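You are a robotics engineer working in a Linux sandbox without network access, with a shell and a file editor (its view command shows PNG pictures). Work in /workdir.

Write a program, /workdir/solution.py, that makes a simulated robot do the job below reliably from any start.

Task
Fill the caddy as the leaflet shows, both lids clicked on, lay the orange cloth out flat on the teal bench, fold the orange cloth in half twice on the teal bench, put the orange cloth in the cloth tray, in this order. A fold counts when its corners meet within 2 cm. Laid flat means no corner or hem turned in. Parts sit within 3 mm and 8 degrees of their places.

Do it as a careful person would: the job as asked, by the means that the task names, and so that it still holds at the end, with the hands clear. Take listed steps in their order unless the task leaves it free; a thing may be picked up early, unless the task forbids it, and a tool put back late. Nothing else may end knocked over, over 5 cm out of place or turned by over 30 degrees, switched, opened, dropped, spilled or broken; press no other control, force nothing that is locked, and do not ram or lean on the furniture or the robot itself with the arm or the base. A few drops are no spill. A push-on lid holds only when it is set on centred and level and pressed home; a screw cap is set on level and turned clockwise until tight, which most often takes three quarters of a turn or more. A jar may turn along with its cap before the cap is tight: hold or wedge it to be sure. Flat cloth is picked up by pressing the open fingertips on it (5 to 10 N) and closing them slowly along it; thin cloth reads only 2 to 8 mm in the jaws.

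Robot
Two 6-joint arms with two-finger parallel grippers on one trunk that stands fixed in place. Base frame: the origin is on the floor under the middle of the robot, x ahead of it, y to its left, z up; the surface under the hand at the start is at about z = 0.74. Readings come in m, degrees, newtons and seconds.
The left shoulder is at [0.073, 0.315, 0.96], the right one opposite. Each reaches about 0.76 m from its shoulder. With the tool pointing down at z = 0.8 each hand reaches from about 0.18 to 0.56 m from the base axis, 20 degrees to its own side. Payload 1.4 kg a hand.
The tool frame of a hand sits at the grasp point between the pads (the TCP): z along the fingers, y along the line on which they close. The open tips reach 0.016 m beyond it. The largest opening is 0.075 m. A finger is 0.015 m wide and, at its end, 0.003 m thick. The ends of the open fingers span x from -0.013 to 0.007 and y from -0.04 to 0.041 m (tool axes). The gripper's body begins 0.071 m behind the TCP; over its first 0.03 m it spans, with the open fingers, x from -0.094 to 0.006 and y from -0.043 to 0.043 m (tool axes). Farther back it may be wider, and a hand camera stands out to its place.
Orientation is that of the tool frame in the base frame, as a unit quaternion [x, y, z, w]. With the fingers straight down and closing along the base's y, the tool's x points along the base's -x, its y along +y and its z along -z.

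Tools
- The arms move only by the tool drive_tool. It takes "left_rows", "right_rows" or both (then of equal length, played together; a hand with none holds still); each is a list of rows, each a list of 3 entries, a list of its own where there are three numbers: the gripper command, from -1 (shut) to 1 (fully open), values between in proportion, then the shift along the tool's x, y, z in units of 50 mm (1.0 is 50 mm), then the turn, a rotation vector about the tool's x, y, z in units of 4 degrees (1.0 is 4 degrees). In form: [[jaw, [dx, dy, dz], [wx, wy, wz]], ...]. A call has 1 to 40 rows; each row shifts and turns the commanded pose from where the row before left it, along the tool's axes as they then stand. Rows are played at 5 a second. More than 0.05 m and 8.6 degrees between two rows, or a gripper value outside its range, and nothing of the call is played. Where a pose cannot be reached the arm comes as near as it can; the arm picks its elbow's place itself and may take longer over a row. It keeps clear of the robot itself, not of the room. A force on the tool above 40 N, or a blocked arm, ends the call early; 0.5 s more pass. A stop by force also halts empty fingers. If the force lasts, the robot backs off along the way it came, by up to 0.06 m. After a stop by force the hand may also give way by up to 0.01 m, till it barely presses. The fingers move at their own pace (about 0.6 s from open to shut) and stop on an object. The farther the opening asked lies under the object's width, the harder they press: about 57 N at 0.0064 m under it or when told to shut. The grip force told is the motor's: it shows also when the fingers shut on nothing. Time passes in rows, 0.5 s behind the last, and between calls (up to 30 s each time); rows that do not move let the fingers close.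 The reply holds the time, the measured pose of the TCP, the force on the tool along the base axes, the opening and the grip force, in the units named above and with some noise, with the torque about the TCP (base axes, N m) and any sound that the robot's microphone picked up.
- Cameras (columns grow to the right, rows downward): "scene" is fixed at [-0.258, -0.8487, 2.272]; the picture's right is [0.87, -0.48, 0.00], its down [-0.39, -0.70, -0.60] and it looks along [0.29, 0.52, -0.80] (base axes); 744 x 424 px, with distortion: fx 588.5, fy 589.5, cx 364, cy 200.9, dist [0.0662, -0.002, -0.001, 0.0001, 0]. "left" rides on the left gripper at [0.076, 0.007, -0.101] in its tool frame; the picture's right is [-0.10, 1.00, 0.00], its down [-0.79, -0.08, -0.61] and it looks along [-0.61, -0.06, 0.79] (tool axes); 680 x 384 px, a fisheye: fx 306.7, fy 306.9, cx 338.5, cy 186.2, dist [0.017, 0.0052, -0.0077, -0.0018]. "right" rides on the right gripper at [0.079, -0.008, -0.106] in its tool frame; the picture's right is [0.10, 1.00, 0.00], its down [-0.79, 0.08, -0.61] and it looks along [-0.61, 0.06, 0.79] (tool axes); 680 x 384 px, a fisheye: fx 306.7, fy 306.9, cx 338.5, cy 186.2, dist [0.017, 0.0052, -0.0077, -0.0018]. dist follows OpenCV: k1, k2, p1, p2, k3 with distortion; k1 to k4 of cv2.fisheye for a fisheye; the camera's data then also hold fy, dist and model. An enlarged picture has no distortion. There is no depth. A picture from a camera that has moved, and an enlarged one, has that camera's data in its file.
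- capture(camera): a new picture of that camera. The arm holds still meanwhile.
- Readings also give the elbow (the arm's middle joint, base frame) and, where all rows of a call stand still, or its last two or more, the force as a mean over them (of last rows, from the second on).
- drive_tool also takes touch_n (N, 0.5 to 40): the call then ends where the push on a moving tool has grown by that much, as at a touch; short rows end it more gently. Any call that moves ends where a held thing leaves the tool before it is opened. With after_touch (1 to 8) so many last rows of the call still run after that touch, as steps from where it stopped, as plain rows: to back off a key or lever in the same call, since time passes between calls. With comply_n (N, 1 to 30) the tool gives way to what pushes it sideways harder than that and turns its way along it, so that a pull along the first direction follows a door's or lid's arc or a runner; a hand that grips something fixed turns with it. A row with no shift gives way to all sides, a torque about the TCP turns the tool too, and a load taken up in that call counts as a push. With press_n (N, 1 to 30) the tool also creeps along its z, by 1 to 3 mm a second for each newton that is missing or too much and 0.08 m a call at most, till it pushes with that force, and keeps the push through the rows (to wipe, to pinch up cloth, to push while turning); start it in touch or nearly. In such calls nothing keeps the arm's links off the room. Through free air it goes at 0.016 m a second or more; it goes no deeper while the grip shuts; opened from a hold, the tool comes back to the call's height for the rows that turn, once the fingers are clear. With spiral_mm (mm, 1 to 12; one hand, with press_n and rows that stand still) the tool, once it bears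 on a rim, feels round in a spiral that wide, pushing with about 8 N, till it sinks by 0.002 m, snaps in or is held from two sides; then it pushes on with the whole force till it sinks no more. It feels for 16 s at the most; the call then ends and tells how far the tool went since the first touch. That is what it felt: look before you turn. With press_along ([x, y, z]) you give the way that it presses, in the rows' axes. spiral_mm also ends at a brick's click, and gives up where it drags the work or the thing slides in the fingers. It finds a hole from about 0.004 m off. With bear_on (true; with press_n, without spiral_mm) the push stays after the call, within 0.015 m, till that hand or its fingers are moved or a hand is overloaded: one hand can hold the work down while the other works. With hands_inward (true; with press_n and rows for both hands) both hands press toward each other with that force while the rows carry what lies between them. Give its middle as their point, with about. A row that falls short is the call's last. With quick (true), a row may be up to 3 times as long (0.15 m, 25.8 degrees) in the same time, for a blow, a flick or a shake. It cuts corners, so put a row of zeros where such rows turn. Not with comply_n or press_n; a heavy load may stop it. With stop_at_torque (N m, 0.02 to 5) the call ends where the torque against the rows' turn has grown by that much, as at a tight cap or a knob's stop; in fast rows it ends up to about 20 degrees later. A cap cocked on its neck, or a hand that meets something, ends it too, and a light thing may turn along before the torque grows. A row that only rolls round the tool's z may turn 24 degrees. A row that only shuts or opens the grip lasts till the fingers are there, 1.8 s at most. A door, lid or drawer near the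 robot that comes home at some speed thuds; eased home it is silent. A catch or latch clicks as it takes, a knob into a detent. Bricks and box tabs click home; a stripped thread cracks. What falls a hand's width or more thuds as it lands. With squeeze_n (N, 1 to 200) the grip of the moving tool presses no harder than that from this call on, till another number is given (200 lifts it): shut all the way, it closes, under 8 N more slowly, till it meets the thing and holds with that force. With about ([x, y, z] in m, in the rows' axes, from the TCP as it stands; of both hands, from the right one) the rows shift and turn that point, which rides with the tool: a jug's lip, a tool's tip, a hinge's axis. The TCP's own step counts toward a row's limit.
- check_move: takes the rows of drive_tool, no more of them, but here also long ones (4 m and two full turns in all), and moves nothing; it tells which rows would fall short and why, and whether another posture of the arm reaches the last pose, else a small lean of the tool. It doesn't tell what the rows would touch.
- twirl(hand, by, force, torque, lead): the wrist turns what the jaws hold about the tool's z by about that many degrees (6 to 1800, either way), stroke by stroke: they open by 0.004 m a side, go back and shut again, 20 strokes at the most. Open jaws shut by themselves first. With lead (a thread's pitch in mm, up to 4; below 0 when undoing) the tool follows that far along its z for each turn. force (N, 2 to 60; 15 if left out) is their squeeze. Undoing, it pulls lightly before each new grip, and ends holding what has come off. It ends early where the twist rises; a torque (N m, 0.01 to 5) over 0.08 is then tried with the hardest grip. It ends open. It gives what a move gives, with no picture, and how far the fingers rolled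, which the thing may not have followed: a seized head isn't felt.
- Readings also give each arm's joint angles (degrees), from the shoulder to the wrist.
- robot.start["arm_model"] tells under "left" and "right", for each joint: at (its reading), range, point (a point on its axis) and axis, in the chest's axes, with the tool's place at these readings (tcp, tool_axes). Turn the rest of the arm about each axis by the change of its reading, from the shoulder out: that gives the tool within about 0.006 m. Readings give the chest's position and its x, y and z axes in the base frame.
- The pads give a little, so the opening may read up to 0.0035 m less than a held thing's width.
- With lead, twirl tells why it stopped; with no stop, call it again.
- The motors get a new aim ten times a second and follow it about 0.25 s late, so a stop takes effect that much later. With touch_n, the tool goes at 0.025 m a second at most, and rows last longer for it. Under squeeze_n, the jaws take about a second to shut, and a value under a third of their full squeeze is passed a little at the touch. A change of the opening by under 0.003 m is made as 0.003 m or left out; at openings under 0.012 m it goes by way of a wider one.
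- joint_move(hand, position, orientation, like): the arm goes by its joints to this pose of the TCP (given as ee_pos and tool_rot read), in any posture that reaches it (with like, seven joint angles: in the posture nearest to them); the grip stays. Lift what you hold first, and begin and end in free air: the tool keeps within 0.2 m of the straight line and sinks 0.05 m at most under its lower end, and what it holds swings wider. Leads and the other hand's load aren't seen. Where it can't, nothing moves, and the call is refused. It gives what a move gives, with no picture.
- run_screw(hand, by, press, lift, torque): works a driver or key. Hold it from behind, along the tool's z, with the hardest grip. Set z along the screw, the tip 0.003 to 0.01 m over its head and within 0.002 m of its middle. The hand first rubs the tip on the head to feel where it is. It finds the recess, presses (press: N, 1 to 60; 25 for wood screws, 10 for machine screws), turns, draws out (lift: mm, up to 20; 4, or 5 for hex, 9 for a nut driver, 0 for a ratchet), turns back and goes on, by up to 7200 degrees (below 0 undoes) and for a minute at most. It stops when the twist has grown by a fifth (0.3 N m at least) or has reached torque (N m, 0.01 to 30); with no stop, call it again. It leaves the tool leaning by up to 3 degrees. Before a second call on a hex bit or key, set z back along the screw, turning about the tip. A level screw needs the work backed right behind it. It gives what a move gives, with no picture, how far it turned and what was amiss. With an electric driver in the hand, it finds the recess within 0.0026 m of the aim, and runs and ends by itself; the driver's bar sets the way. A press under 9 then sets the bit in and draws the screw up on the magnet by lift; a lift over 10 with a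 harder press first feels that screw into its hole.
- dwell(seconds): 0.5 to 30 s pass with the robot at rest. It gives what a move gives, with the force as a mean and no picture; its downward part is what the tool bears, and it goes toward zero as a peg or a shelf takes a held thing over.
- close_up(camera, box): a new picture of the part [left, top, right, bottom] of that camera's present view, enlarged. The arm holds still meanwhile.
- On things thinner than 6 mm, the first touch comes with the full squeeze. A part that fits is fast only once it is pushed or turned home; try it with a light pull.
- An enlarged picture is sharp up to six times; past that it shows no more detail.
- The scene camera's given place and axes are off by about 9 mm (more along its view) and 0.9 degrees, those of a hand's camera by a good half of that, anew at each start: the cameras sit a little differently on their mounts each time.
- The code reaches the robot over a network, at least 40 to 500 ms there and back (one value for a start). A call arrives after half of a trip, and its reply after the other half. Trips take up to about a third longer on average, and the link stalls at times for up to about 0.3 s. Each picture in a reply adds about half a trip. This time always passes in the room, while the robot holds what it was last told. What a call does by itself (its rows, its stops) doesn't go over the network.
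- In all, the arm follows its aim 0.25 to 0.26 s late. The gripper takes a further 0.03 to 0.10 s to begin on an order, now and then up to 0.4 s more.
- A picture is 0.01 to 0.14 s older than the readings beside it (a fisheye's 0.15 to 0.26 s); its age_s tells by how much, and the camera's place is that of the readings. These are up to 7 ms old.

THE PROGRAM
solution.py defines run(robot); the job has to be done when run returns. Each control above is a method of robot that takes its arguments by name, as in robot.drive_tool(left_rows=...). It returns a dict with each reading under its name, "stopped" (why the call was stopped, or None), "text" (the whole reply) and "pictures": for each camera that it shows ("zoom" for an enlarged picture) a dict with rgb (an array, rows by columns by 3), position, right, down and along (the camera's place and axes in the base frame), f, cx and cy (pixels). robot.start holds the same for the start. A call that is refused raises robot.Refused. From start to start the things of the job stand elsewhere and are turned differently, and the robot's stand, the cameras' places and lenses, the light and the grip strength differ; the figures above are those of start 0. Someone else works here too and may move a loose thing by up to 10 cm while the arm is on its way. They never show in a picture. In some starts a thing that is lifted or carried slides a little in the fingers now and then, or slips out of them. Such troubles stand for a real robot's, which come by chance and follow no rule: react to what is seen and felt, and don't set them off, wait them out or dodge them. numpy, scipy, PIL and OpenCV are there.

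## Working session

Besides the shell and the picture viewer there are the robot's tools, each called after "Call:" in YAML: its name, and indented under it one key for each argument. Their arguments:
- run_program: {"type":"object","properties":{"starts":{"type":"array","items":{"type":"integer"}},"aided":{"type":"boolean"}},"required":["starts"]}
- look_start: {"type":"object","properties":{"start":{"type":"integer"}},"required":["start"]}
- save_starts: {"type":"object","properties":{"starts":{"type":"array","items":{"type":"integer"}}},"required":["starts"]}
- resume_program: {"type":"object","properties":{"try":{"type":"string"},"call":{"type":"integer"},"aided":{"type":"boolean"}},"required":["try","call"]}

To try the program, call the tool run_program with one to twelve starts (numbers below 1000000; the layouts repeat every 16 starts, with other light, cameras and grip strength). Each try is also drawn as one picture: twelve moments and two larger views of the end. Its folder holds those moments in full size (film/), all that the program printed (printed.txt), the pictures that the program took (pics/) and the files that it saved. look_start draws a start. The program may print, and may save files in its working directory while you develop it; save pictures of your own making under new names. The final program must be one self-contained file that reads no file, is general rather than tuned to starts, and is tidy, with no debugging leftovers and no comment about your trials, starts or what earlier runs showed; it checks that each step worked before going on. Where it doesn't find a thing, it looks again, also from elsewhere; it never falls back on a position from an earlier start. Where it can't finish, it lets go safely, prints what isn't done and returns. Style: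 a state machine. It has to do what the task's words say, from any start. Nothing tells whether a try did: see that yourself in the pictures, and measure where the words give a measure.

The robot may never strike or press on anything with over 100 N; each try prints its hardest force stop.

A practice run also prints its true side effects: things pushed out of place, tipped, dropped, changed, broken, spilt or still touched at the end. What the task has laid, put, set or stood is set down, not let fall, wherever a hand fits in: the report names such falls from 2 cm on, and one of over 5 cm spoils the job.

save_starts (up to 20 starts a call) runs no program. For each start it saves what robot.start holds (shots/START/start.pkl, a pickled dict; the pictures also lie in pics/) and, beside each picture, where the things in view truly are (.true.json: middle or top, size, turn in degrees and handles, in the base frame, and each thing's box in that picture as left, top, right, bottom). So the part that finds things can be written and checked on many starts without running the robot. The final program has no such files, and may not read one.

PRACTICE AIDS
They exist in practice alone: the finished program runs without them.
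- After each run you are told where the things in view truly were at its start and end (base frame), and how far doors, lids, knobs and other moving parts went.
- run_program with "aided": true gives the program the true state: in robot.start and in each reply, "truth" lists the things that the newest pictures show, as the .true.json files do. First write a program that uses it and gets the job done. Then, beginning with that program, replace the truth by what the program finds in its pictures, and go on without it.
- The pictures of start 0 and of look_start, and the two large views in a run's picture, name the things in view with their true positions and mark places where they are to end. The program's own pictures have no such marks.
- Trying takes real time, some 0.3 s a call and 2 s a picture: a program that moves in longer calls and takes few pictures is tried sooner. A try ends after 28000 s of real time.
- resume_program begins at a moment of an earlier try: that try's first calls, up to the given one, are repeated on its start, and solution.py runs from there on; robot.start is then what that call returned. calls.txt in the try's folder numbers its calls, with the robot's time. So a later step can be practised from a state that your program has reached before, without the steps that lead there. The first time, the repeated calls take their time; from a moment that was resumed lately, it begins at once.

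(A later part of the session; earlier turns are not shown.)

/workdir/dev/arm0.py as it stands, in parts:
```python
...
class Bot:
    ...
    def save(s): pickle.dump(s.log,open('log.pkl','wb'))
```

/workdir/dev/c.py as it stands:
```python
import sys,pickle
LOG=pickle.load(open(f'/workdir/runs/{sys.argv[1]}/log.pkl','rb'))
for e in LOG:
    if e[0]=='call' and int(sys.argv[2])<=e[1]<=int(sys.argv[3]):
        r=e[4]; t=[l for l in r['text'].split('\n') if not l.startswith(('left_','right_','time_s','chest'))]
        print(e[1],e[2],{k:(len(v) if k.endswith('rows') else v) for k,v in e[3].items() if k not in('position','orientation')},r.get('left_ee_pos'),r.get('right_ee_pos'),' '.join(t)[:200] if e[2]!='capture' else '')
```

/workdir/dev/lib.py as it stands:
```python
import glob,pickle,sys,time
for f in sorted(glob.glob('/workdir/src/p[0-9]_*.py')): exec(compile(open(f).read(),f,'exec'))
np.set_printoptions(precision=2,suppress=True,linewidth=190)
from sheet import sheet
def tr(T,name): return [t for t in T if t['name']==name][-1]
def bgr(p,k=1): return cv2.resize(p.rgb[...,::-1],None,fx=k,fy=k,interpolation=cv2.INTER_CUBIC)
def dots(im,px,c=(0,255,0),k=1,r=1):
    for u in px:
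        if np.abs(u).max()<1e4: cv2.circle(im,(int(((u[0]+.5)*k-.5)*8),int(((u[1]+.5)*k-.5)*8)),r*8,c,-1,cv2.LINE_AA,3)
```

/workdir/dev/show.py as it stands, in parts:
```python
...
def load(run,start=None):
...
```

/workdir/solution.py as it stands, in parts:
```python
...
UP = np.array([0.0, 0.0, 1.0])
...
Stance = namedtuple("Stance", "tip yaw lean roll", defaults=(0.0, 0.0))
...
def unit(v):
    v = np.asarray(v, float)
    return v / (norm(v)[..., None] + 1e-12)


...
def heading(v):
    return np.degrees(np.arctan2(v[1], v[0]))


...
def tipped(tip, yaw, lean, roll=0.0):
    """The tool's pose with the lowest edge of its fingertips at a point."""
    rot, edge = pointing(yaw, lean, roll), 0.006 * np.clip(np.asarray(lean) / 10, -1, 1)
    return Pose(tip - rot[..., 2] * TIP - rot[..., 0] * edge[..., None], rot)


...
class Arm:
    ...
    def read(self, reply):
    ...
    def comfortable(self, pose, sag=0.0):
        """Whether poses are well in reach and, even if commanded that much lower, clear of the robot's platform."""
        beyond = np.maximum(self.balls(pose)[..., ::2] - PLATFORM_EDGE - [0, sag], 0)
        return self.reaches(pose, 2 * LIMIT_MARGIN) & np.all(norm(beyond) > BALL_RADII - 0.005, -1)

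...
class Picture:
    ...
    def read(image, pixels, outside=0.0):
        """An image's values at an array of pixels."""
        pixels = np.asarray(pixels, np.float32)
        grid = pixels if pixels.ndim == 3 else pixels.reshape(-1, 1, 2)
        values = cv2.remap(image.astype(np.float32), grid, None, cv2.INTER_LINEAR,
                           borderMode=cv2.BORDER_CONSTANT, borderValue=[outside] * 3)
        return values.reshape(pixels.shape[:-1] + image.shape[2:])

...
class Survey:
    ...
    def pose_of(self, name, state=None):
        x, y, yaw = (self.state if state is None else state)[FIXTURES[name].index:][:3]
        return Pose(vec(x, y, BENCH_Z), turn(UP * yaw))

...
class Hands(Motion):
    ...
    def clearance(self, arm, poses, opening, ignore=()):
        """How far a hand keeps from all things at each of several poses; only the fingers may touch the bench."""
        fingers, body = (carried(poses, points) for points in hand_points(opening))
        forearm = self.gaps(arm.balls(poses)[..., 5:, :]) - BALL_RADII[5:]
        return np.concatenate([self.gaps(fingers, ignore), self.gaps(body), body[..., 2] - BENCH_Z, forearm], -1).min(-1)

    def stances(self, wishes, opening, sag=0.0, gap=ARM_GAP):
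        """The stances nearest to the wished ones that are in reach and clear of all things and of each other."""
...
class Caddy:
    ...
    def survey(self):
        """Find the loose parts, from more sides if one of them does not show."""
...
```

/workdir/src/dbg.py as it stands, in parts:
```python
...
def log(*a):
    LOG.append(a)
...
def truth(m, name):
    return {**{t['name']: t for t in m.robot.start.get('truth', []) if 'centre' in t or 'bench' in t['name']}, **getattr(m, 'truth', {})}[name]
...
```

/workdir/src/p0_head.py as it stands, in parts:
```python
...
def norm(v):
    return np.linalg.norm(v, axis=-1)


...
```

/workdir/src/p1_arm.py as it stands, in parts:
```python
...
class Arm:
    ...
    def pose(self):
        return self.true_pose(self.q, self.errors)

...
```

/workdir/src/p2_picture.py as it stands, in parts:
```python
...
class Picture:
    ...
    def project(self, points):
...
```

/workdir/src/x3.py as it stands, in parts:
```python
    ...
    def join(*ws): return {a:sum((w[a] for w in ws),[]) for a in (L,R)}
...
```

```bash
cd /workdir/dev; cat > e1.py <<'E'
from show import *
import sys,glob
for d in sorted(glob.glob(f'/workdir/runs/{sys.argv[1]}_start*')):
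    LOG=pickle.load(open(d+'/log.pkl','rb')); out=[]
    for e in LOG:
        if e[0]!='exp': continue
        _,op,bias,force,a,b=e; c=a[2]; dd=c-c.mean(0); o=np.argsort(np.arctan2(dd[:,1],dd[:,0])); c=c[o]; c2=b[2][o]; txt=''
        for k in (0,1):
            near,far=((3,2),(0,1))[k]; t0,t1=a[1][k][0][0],b[1][k][0][0]
            dn,df=(c2[near]-c[near])[0]*1e3,-(c2[far]-c[far])[0]*1e3; sh=(t1-t0)[0]*1e3
            mis=(norm((c2[far]-t1)[:2])-norm((c2[near]-t1)[:2]))*1e3; mis0=(norm((c[far]-t0)[:2])-norm((c[near]-t0)[:2]))*1e3
            txt+=' | L%3.0f r%5.2f>%5.2f n%3.0f f%3.0f sh%3.0f mis%3.0f>%3.0f w%.0f'%(norm(c[far]-c[near])*1e3,a[1][k][0][3],b[1][k][0][3],dn,df,sh,mis0,mis,b[1][k][1]*1e3)
        out.append('%s %.2f %4.1f %3.1f'%(d.split('start')[1].ljust(2),op,bias,force)+txt)
    print('\n'.join(out[:int(sys.argv[2])]))
E
python3 e1.py 098 4
```

```text
0  0.05 -0.6 6.0 | L316 r-1.13> 0.41 n 20 f 15 sh  6 mis  9>  1 w2 | L314 r-0.82> 0.31 n 19 f 19 sh  5 mis  9> -1 w2
0  0.04 -0.6 6.0 | L283 r-0.64> 0.13 n -1 f  6 sh  3 mis 11> -3 w2 | L292 r-0.43>-0.03 n 10 f  7 sh  2 mis -4> -5 w2
0  0.05 -1.2 6.0 | L281 r-1.40> 0.02 n  3 f  2 sh  6 mis 10> -3 w2 | L278 r-1.79>-0.63 n  0 f  2 sh  6 mis  8> -6 w2
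0  0.05  0.0 6.0 | L278 r-0.56> 0.59 n  2 f  1 sh  5 mis 14>  5 w2 | L276 r-0.11> 0.37 n 18 f 15 sh  2 mis -0> -1 w2
10 0.05 -0.6 6.0 | L317 r-0.50>-0.09 n 18 f 18 sh  2 mis  1> -2 w2 | L308 r-0.56> 0.14 n 17 f 18 sh  2 mis  6>  0 w2
10 0.04 -0.6 6.0 | L281 r-0.28>-0.35 n 15 f 17 sh  0 mis -3> -5 w2 | L273 r-0.49> 0.02 n 17 f 14 sh  2 mis  3>  1 w2
10 0.05 -1.2 6.0 | L249 r-1.48>-0.55 n 17 f 16 sh  4 mis  2> -5 w3 | L242 r-1.38>-0.42 n 13 f 16 sh  4 mis  9> -2 w3
10 0.05  0.0 6.0 | L224 r-0.21>-0.09 n -3 f 28 sh -0 mis -1>-30 w3 | L217 r-0.27> 0.19 n 17 f 18 sh  2 mis  2> -4 w3
11 0.05 -0.6 6.0 | L311 r-0.89>-0.76 n 19 f 16 sh  1 mis -5> -4 w2 | L315 r-0.61>-0.34 n 19 f 19 sh  1 mis 12>  9 w2
11 0.04 -0.6 6.0 | L280 r-0.47> 0.14 n  4 f  2 sh  2 mis -2> -3 w2 | L285 r-0.80>-0.30 n  5 f  2 sh  2 mis  8>  7 w2
11 0.05 -1.2 6.0 | L280 r-0.96>-0.32 n 14 f 20 sh  2 mis  9> -0 w2 | L286 r-1.21>-0.56 n  7 f -0 sh  3 mis  1>  3 w2
11 0.05  0.0 6.0 | L254 r-0.40>-0.18 n  0 f 14 sh  0 mis 15>  2 w2 | L281 r-0.53>-0.29 n 13 f  7 sh  1 mis 10> 14 w10
12 0.05 -0.6 6.0 | L316 r-0.86>-0.47 n 19 f 17 sh  3 mis -3> -6 w2 | L306 r-0.82>-0.36 n 18 f 18 sh  2 mis  3> -1 w2
12 0.04 -0.6 6.0 | L280 r-0.91>-0.18 n 16 f 12 sh  3 mis  1> -1 w2 | L270 r-0.77>-0.23 n 16 f 15 sh  3 mis  4> -1 w2
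12 0.05 -1.2 6.0 | L250 r-0.55> 1.12 n  7 f  1 sh  8 mis -4>-15 w6 | L240 r-1.33> 1.21 n 23 f -0 sh 12 mis  6>  6 w6
12 0.05  0.0 6.0 | L243 r-0.17> 2.28 n 13 f -0 sh 10 mis 10>  2 w7 | L218 r 0.11> 1.56 n 10 f  3 sh  7 mis 26> 19 w6
15 0.05 -0.6 6.0 | L311 r-0.64> 0.59 n 33 f 33 sh  5 mis -5>-18 w2 | L311 r-0.45>-2.01 n  2 f -2 sh -7 mis -7>  8 w0
15 0.04 -0.6 6.0 | L247 r-0.62>-0.27 n -1 f  6 sh  1 mis -4>-12 w2 | L311 r-0.78>-2.89 n  0 f -0 sh-12 mis -5> 18 w0
15 0.05 -1.2 6.0 | L239 r-1.76> 0.89 n  0 f  4 sh 11 mis-10>-36 w2 | L311 r-1.39>-2.10 n  0 f -0 sh -3 mis -3>  4 w0
15 0.05  0.0 6.0 | L237 r-0.25> 0.46 n -2 f -3 sh  3 mis-17>-21 w2 | L311 r-0.19>-2.82 n -1 f  0 sh-12 mis -6> 18 w0
2  0.05 -0.6 6.0 | L309 r-0.20> 0.17 n 20 f 18 sh  1 mis -6> -7 w2 | L307 r-0.48>-0.54 n 17 f 17 sh -1 mis  2>  3 w2
2  0.04 -0.6 6.0 | L271 r-0.98> 0.15 n  3 f -0 sh  4 mis -0> -6 w2 | L281 r-0.34>-0.30 n 10 f -0 sh  0 mis -1>  8 w2
2  0.05 -1.2 6.0 | L268 r-1.30>-0.31 n 17 f 12 sh  4 mis -0> -3 w2 | L271 r-1.53>-1.02 n 16 f 15 sh  2 mis  7>  4 w2
2  0.05  0.0 6.0 | L240 r-0.31>-0.39 n -5 f  8 sh -0 mis  8> -3 w2 | L244 r-0.51>-0.04 n 18 f 16 sh  1 mis  8>  7 w2
4  0.05 -0.6 6.0 | L314 r-0.32> 0.08 n 20 f 17 sh  2 mis -1> -1 w2 | L315 r-0.48>-0.11 n 19 f 19 sh  2 mis -0> -3 w2
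4  0.04 -0.6 6.0 | L284 r-0.53> 0.40 n 10 f -1 sh  3 mis -2>  1 w2 | L278 r-0.83>-0.03 n  3 f -0 sh  3 mis  1> -2 w2
4  0.05 -1.2 6.0 | L281 r-1.70> 0.37 n  8 f -0 sh  8 mis  8> -1 w2 | L277 r-0.97> 0.12 n  7 f -0 sh  5 mis  2> -2 w2
4  0.05  0.0 6.0 | L284 r 0.78> 0.66 n  9 f -1 sh -1 mis-12> -0 w2 | L266 r-0.06> 0.05 n -4 f -0 sh  1 mis 12>  7 w2
6  0.05 -0.6 6.0 | L311 r-1.21>-0.26 n 19 f 18 sh  4 mis -1> -9 w2 | L310 r-0.55> 0.33 n 19 f 18 sh  4 mis 13>  7 w2
6  0.04 -0.6 6.0 | L280 r 0.26> 0.08 n  0 f  6 sh -1 mis -4> -9 w2 | L275 r-0.48> 0.45 n 19 f 23 sh  4 mis 10> -1 w2
6  0.05 -1.2 6.0 | L279 r-1.17> 0.29 n  4 f  2 sh  6 mis  2> -8 w2 | L237 r-1.10> 0.36 n 10 f -3 sh  6 mis  2>  2 w2
6  0.05  0.0 6.0 | L280 r 0.08> 0.35 n -1 f 10 sh  1 mis 10> -3 w2 | L237 r-0.68> 0.65 n  6 f -6 sh  6 mis  6>  5 w2
7  0.05 -0.6 6.0 | L314 r-0.13>-0.13 n 22 f 18 sh -0 mis-10> -6 w2 | L317 r-0.34> 0.22 n 18 f 20 sh  2 mis  8>  1 w2
7  0.04 -0.6 6.0 | L275 r-0.41>-0.02 n  5 f -1 sh  2 mis -5> -3 w2 | L288 r-0.41>-0.13 n  1 f  7 sh  1 mis  9>  1 w2
7  0.05 -1.2 6.0 | L271 r-1.46> 0.05 n  3 f -4 sh  6 mis  3> -2 w2 | L284 r-1.45>-0.21 n 17 f 22 sh  5 mis 10> -2 w3
7  0.05  0.0 6.0 | L273 r-0.07> 0.18 n  6 f 30 sh  1 mis 10>-15 w2 | L252 r-0.23> 0.04 n 14 f -6 sh  2 mis  8> 23 w2
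9  0.05 -0.6 6.0 | L316 r-0.38>-0.36 n 21 f 17 sh  0 mis -4> -1 w2 | L300 r-0.25> 0.40 n 15 f 28 sh  3 mis 11> -7 w2
9  0.04 -0.6 6.0 | L279 r-0.47> 0.53 n  8 f  9 sh  5 mis  2> -8 w4 | L258 r-0.86> 0.74 n  3 f -3 sh  7 mis  5> -3 w2
9  0.05 -1.2 6.0 | L264 r-1.30>-0.36 n 10 f 10 sh  4 mis  6> -0 w2 | L259 r-1.72> 0.17 n 42 f -7 sh  8 mis 12> 44 w2
9  0.05  0.0 6.0 | L247 r 0.04> 0.05 n 10 f 24 sh  0 mis 11> -2 w2 | L225 r 0.06> 2.67 n -2 f -7 sh 11 mis 54> 35 w3
```

```bash
cd /workdir/dev; python3 - <<'E'
from show import *
LOG=pickle.load(open('/workdir/runs/098_start15/log.pkl','rb')); calls={e[1]:e for e in LOG if e[0]=='call'}
e=[e for e in LOG if e[0]=='exp'][0]; a,b=e[4],e[5]
for s in (a,b): print(s[0],[(np.round(x[0][0],3),np.round(x[0][1:],1),x[1],x[2]) for x in s[1]],np.round(s[2],3).tolist())
ims=[calls[n][4]['pictures'][k]['rgb'] for n,k in ((a[0]-1,'left'),(a[0],'right'),(b[0]-1,'left'),(b[0],'right'))]
from PIL import Image
Image.fromarray(np.vstack([np.hstack(ims[:2]),np.hstack(ims[2:])])).save('v/a.png')
E
python3 c.py 098_start15 178 192
```

```text
187 [(array([0.44, 0.12, 0.74]), array([-93.8,   0.4,  -0.6]), 0.0496, array([ 0.3, -1.9,  9.6])), (array([ 0.42, -0.16,  0.74]), array([-88.1,   0.1,  -0.5]), 0.0502, array([-0.2,  0.5,  9.9]))] [[0.281, 0.143, 0.742], [0.591, 0.121, 0.747], [0.566, -0.192, 0.744], [0.257, -0.153, 0.741]]
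191 [(array([0.44, 0.12, 0.74]), array([-93.7,   0.1,   0.6]), 0.0022, array([ 0.78, -0.58,  1.81])), (array([ 0.41, -0.16,  0.74]), array([-88. ,  -0.6,  -2. ]), 0.0, array([-0.33,  0.25,  0.53]))] [[0.314, 0.161, 0.741], [0.558, 0.135, 0.747], [0.568, -0.178, 0.744], [0.259, -0.14, 0.741]]
178 drive_tool {'left_rows': 28, 'right_rows': 28} [0.4433, 0.1025, 0.8619] [0.4221, -0.159, 0.8636] left joints allow a turn about the tool's z of: [50.0, -190.0] right joints allow a turn about the tool's z of: [10.0, -230.0] stops so far: 1
179 drive_tool {'left_rows': 3, 'right_rows': 3} [0.4432, 0.1043, 0.8208] [0.4232, -0.159, 0.8214] left joints allow a turn about the tool's z of: [50.0, -190.0] right joints allow a turn about the tool's z of: [10.0, -230.0] stops so far: 1
180 drive_tool {'left_rows': 1, 'right_rows': 1} [0.4437, 0.104, 0.8208] [0.424, -0.1586, 0.8218] left joints allow a turn about the tool's z of: [50.0, -190.0] right joints allow a turn about the tool's z of: [10.0, -230.0] stops so far: 1
181 drive_tool {'left_rows': 8, 'right_rows': 8} [0.4482, 0.1054, 0.7718] [0.4242, -0.1582, 0.7728] left joints allow a turn about the tool's z of: [50.0, -190.0] right joints allow a turn about the tool's z of: [10.0, -230.0] stops so far: 1
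182 drive_tool {'left_rows': 2, 'right_rows': 2} [0.4465, 0.1067, 0.7709] [0.4229, -0.1593, 0.772] left joints allow a turn about the tool's z of: [50.0, -190.0] right joints allow a turn about the tool's z of: [10.0, -230.0] stops so far: 1
183 drive_tool {'left_rows': 2} [0.4469, 0.1044, 0.7707] [0.4231, -0.1597, 0.7721] left joints allow a turn about the tool's z of: [50.0, -190.0] stops so far: 1
184 drive_tool {'left_rows': 6, 'right_rows': 6} [0.448, 0.1061, 0.7591] [0.4241, -0.1594, 0.7643] left joints allow a turn about the tool's z of: [50.0, -190.0] right joints allow a turn about the tool's z of: [10.0, -230.0] stops so far: 1
185 drive_tool {'left_rows': 3, 'right_rows': 3} [0.4476, 0.105, 0.7568] [0.4237, -0.1596, 0.7633] left joints allow a turn about the tool's z of: [50.0, -190.0] right joints allow a turn about the tool's z of: [10.0, -230.0] stops so far: 1
186 capture {'camera': 'left'} None None 
187 capture {'camera': 'right'} None None 
188 drive_tool {'left_rows': 11, 'right_rows': 11} [0.4516, 0.1048, 0.7589] [0.4167, -0.1582, 0.7636] left joints allow a turn about the tool's z of: [50.0, -190.0] right joints allow a turn about the tool's z of: [10.0, -230.0] stops so far: 1 stopped in row 5 (left hand): the held thing left the too
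189 drive_tool {'left_rows': 2, 'right_rows': 2} [0.452, 0.1051, 0.7592] [0.4166, -0.1584, 0.7636] left joints allow a turn about the tool's z of: [50.0, -190.0] right joints allow a turn about the tool's z of: [10.0, -230.0] stops so far: 1
190 capture {'camera': 'left'} None None 
191 capture {'camera': 'right'} None None 
192 drive_tool {'left_rows': 6, 'right_rows': 6} [0.4526, 0.1048, 0.7595] [0.4172, -0.1582, 0.7636] left joints allow a turn about the tool's z of: [50.0, -190.0] right joints allow a turn about the tool's z of: [10.0, -230.0] stops so far: 1Traceback (most recent call last):
  File "<stdin>", line 7, in <module>
    fp = builtins.open(filename, "w+b")
FileNotFoundError: [Errno 2] No such file or directory: 'v/a.png'
```

View /workdir/dev/v/a.png

```text
The path /workdir/dev/v/a.png does not exist. Please provide a valid path.
```

```bash
cd /workdir/dev; python3 - <<'E'
from show import *
LOG=pickle.load(open('/workdir/runs/098_start15/log.pkl','rb')); calls={e[1]:e for e in LOG if e[0]=='call'}
ims=[calls[n][4]['pictures'][k]['rgb'] for n,k in ((186,'left'),(187,'right'),(190,'left'),(191,'right'))]
from PIL import Image
Image.fromarray(np.vstack([np.hstack(ims[:2]),np.hstack(ims[2:])])).save('/workdir/v/a.png')
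for n,e in calls.items():
    if e[4].get('stopped'): print(n,e[4]['stopped'][:150],e[4]['left_ee_pos'],e[4]['right_ee_pos'])
E
grep -n "def hand_points" -A22 ../src/p*.py
```

```text
44 stopped in row 6 (right hand): the held thing left the tool; the commanded pose is now the measured one [0.362, 0.0708, 0.7603] [0.536, 0.0341, 0.7614]
46 stopped in row 3 (right hand): the held thing left the tool; the commanded pose is now the measured one [0.3626, 0.0711, 0.761] [0.5351, 0.0343, 0.7615]
64 stopped in row 17 (left hand): the arm was blocked (arm near the other arm); the commanded pose is now the measured one [0.606, 0.1098, 0.8669] [0.3424, 0.0693, 0.8629]
72 stopped in row 10 (right hand): the held thing left the tool; the commanded pose is now the measured one [0.3537, 0.0714, 0.7568] [0.3854, -0.1305, 0.7567]
99 stopped in row 6 (left hand): the held thing left the tool; the commanded pose is now the measured one [0.5235, 0.0842, 0.7621] [0.2583, 0.1102, 0.7637]
188 stopped in row 5 (left hand): the held thing left the tool; the commanded pose is now the measured one [0.4516, 0.1048, 0.7589] [0.4167, -0.1582, 0.7636]
218 stopped in row 10 (left hand): the held thing left the tool; the commanded pose is now the measured one [0.4536, 0.1056, 0.7591] [0.4188, -0.1574, 0.7617]
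../src/p2_picture.py:159:def hand_points(opening):
../src/p2_picture.py-160-    """Points on the fingers, and points on the gripper's body and camera, in tool axes."""
../src/p2_picture.py-161-    fingers = np.vstack([np.vstack([points, (points[:-9] + points[9:]) / 2]) for points in finger_points(opening)])
../src/p2_picture.py-162-    body = block([-0.094, -0.055, -0.13], [0.006, 0.055, -0.071], 5)
../src/p2_picture.py-163-    shell = (np.abs(body - body.mean(0)) > np.ptp(body, axis=0) * 0.49).any(1)
../src/p2_picture.py-164-    return fingers, np.vstack([body[shell], block([0.05, -0.025, -0.135], [0.098, 0.025, -0.097], 3)])
../src/p2_picture.py-165-
../src/p2_picture.py-166-
../src/p2_picture.py-167-def robust_step(misses, slopes, offset, information, scale, noise):
../src/p2_picture.py-168-    """The change of parameters that best cancels the misses, given a prior; and the information after it."""
../src/p2_picture.py-169-    step = np.zeros(len(offset))
../src/p2_picture.py-170-    for widen in (4, 2, 1, 1, 1):
../src/p2_picture.py-171-        weights = 1 / (1 + ((misses + slopes @ step) / (scale * widen)) ** 2) ** 2 / noise ** 2
../src/p2_picture.py-172-        total = slopes.T @ (weights[:, None] * slopes) + information
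../src/p2_picture.py-173-        step = -np.linalg.solve(total, slopes.T @ (weights * misses) + information @ offset)
../src/p2_picture.py-174-    return step, total
../src/p2_picture.py-175-
../src/p2_picture.py-176-
../src/p2_picture.py-177-class Plan:
../src/p2_picture.py-178-    """A grid over the bench, on which pictures are seen from above."""
../src/p2_picture.py-179-
../src/p2_picture.py-180-    def __init__(self, low, high, cell):
../src/p2_picture.py-181-        self.low, self.cell = np.array(low), cell
```

View /workdir/v/a.png

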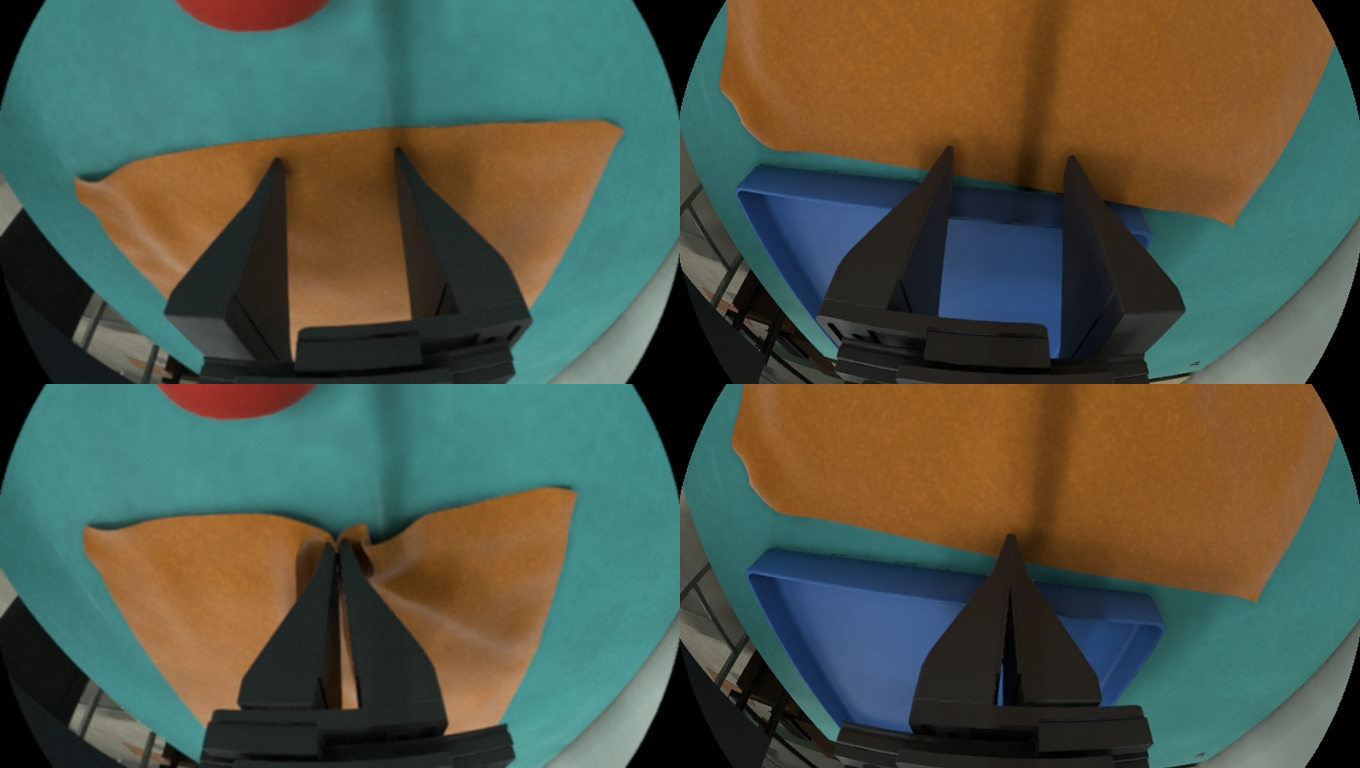

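```bash
cd /workdir/dev; sed -n 140,158p ../src/p2_picture.py; python3 - <<'E'
from show import *
LOG=pickle.load(open('/workdir/runs/098_start15/log.pkl','rb')); calls={e[1]:e for e in LOG if e[0]=='call'}
last=None
for n,e in calls.items():
    t=[t for t in e[4].get('truth',[]) if t['name']=='cloth tray' and 'centre' in t]
    if t and t[0]['centre']!=last: last=t[0]['centre']; print(n,last)
st=[e for e in LOG if e[0]=='look'][-1][6]; print(st[38:44])
for s in (0,13):
  pass
E
grep -h -E "far|MAX" ../runs/097_start{1,13}/say.txt ../runs/094_*/say.txt | cut -c1-260
```

```text
    angles = np.arange(count) * 2 * np.pi / count
    out = np.column_stack([np.cos(angles), np.sin(angles), np.zeros(count)])
    return Outline(centre + radius * out, np.cross(UP, out), -out)


def block(low, high, count=2):
    """A lattice of points that fills a box."""
    return np.array(list(itertools.product(*np.linspace(low, high, count).T)))


def finger_points(opening, margin=0.0):
    """Points on each of the two fingers, in tool axes: slices of nine from the tip to the root."""
    slices = ((TIP + margin, -0.007, 0.003), (-0.012, -0.026, 0.008), (-0.03, -0.039, 0.015), (-0.05, -0.06, 0.024),
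              (-0.071, -0.094, 0.026))
    points = np.vstack([np.unique(block([back - margin, -margin, z], [0.006 + margin, thick + margin, z], 3), axis=0)
                        for z, back, thick in slices]) + [0, opening / 2, 0]
    return points, points * [1, -1, 1]


1 [0.385, -0.3, 0.752]
202 [0.385, -0.301, 0.752]
232 [0.386, -0.301, 0.752]
245 [0.386, -0.302, 0.752]
271 [0.386, -0.303, 0.752]
[ 0.47  0.36 -0.    0.37 -0.3  -0.  ]
  far 129 held [-1, -142, 14] -91/0/0 seen [140, 152] [[139, 152, 3], [134, -152, 1], [132, -160, 1], [141, 154, 1]]
  far 133 held [66, 119, 24] 61/16/-35 seen [193, 72] [[138, 152, 3], [190, 62, 6], [194, 68, 9], [141, 154, 1]]
  far 135 held [32, 149, 23] 77/1/-35 seen [165, 128] [[137, 154, 2], [163, 122, 9], [166, 128, 12], [141, 154, 1]]
see packet 146 A0.26 U0.752 at [419, -17] len [156, 153, 151, 159] span [108, 108, 110, 104] open 0.27 top 21 MAX 20 xy 17 [[-4, 7, 2], [1, -10, 13], [3, -4, 17], [0, 7, 1]]
see tray 164 A0.28 U0.729 at [447, -389] len [166, 157, 166, 160] span [115, 107, 119, 106] open 0.27 top 21 MAX 35 xy 34 [[-3, 14, 7], [-1, -17, 14], [4, -14, 16], [0, 17, 5]]
  far 363 held [-3, -141, 11] -90/-3/1 seen [139, 148] [[141, 150, 5], [131, -161, 11], [130, -165, 1], [139, 148, 4]]
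  far 367 held [66, 120, 25] 61/21/-36 seen [185, 87] [[140, 150, 5], [192, 82, 1], [195, 82, 1], [139, 148, 4]]
  far 369 held [49, 151, 30] 71/14/-36 seen [173, 136] [[138, 153, 1], [178, 133, 1], [182, 135, 1], [139, 149, 1]]
see packet 380 A0.26 U0.746 at [404, 97] len [156, 158, 155, 161] span [101, 108, 113, 106] open 0.27 top 17 MAX 18 xy 18 [[-5, -5, 1], [3, 7, 1], [6, 7, 1], [-4, -8, 1]]
see tray 399 A0.26 U0.753 at [339, -293] len [150, 156, 150, 162] span [106, 104, 113, 106] open 0.26 top 21 MAX 10 xy 10 [[-4, -2, 6], [2, 2, 5], [6, 2, 7], [-3, -2, 5]]
```

```bash
cd /workdir/dev; cat show.py | head -30; ls ../runs/098_start15/*.pkl; grep -n "FIXTURES =" -A6 ../src/p3_survey.py
```

```text
from lib import *
def load(run,start=None):
    d=glob.glob('/workdir/runs/%03d_start%s'%(run,'*' if start is None else start))[0]
    LOG=pickle.load(open(d+'/log.pkl','rb')); calls={e[1]:e for e in LOG if e[0]=='call'}; P={}
    for e in LOG:
        if e[0]=='look':
            r=calls[e[1]][4]; p=Picture(list(r['pictures'].values())[0]); p.pose=Pose(*e[3]); p.tool=Pose(*e[4]); p.opening=e[5]; p.state=e[6]; p.hand=e[2]; p.truth={t['name']:t for t in r.get('truth',[])}
            p.unmasked=p.clear.copy()
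            for pts in finger_points(p.opening,.002):
                for part in (pts[:18],pts[9:]): p.hide(to_world(p.tool,part))
            p.hide(to_world(p.tool, block([-0.1, -0.06, -0.13], [0.007, 0.06, -0.061], 6)))
            P[e[1]]=p
    return LOG,calls,P
if __name__=='__main__':
    LOG,calls,P=load(int(sys.argv[1]),sys.argv[2]); ims=[]
    for n,p in P.items():
        im=bgr(p); im[p.clear==0]//=2; sv=Survey([]); sv.state=p.state
        for name in FIXTURES:
            po=sv.pose_of(name); dots(im,p.project(placed(po,box_outline(FIXTURES[name],to_local(po,p.pose.p))).points),(0,0,255))
        cv2.putText(im,str(n),(5,28),0,1,(0,255,255),2); ims.append(im)
    sheet(ims,4,450)
../runs/098_start15/ck118.pkl
../runs/098_start15/ck144.pkl
../runs/098_start15/ck161.pkl
../runs/098_start15/ck177.pkl
../runs/098_start15/ck31.pkl
../runs/098_start15/ck37.pkl
../runs/098_start15/ck62.pkl
../runs/098_start15/ck91.pkl
../runs/098_start15/log.pkl
8:FIXTURES = {"caddy": Fixture(38, (0.037, 0.105), 0.026, "dark", (-0.3, 1.0, 0.0), list(HOLES.values())),
9-            "tray": Fixture(41, (0.1168, 0.1168), 0.023, "blue", (0.0, 1.0, -0.28), [])}
10-ARM_MEAN = vec(np.zeros(12), np.radians([3.0, -0.4]), np.zeros(5))
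11-ARM_SPREAD = vec([0.005] * 3, np.radians([0.3] * 3), np.radians([0.4, 0.4, 0.9, 2.6, 1.4, 1.2, 3.5, 0.4]),
12-                 [0.007, 0.004, 0.003], np.radians([0.3, 0.3]))
13-PICTURE_SPREAD = vec([0.0006] * 3, np.radians([0.15] * 3))
14-FIXTURE_SPREAD = vec(0.02, 0.02, 0.2)
```

```bash
cd /workdir/dev; cat > ck.py <<'E'
import pickle,sys
G={'__name__':'sol'}; exec(open('/workdir/solution.py').read(),G)
import numpy as np
def ck(p): return G['restore']('/workdir/runs/%s.pkl'%p)
globals().update({k:v for k,v in G.items() if k[0]!='_' and k not in('ck',)})
E
python3 - <<'E'
from ck import *
j=ck('098_start15/ck177'); m=j.hands; s=j.shape; print(m.survey.pose_of('tray'), s.middles)
ends=s.middles[[3,1]]; ends+=unit(ends[::-1]-ends)*.012
for lean in (0,4,8,12,16,24): print(lean, m.clearance(m.right,tipped(ends[1]+UP*.001,np.array([-88.]),np.array([lean*1.])),.05), m.right.comfortable(tipped(ends[1],-88,lean),.03))
m.left.strictness=m.right.strictness=4
print(m.stances({a:Stance(e+UP*.001,heading(ends[1]-ends[0])) for a,e in zip(j.cloth.both,ends)},.05,.03))
E
```

```text
Pose(p=array([ 0.3747301 , -0.29801502,  0.74      ]), R=array([[ 9.99999718e-01,  7.51032042e-04,  0.00000000e+00],
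       [-7.51032042e-04,  9.99999718e-01,  0.00000000e+00],
       [ 0.00000000e+00,  0.00000000e+00,  1.00000000e+00]])) [[ 0.27243728 -0.00988684  0.74      ]
 [ 0.41501826 -0.17416185  0.74      ]
 [ 0.57980552 -0.03098214  0.74      ]
 [ 0.43722455  0.13329288  0.74      ]]
0 [0.00147602] True
4 [6.46695287e-05] True
8 [-0.00123613] True
12 [-0.00122378] True
16 [6.96306724e-05] True
24 [0.00291128] False
{<sol.Arm object at 0x7ff49ac84830>: Stance(tip=array([0.43636009, 0.12132405, 0.741     ]), yaw=np.float64(-94.13108450385508), lean=np.float64(0.0), roll=0.0), <sol.Arm object at 0x7ff4b3d6bed0>: Stance(tip=array([ 0.41588272, -0.16219303,  0.741     ]), yaw=np.float64(-88.13108450385508), lean=np.float64(0.0), roll=0.0)}
```

```bash
cd /workdir/dev; python3 - <<'E'
from show import *
ims=[]
for s,ns in ((1,(133,135,142)),(13,(367,369,376))):
    LOG,calls,P=load(97,s); k=sorted(P)
    for n in ns:
        n=min(k,key=lambda q:abs(q-n)); p=P[n]; c=np.array(p.truth['orange cloth']['own_corners']).mean(0); u=p.project(c).astype(int); print(n,p.hand,p.pose.p-c)
        x0,y0=np.clip(u-[90,70],0,[500,244]); im=cv2.resize(p.rgb[y0:y0+140,x0:x0+180],None,fx=2.5,fy=2.5,interpolation=cv2.INTER_CUBIC); ims.append(im)
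from PIL import Image
Image.fromarray(np.vstack([np.hstack(ims[:3]),np.hstack(ims[3:])])).save('/workdir/v/a.png')
E
```

```text
133 left [-0.13  0.18  0.35]
135 left [-0.11  0.15  0.35]
142 left [-0.2   0.13  0.36]
367 left [-0.17  0.11  0.36]
369 left [-0.16  0.08  0.36]
376 left [-0.21  0.12  0.36]
```

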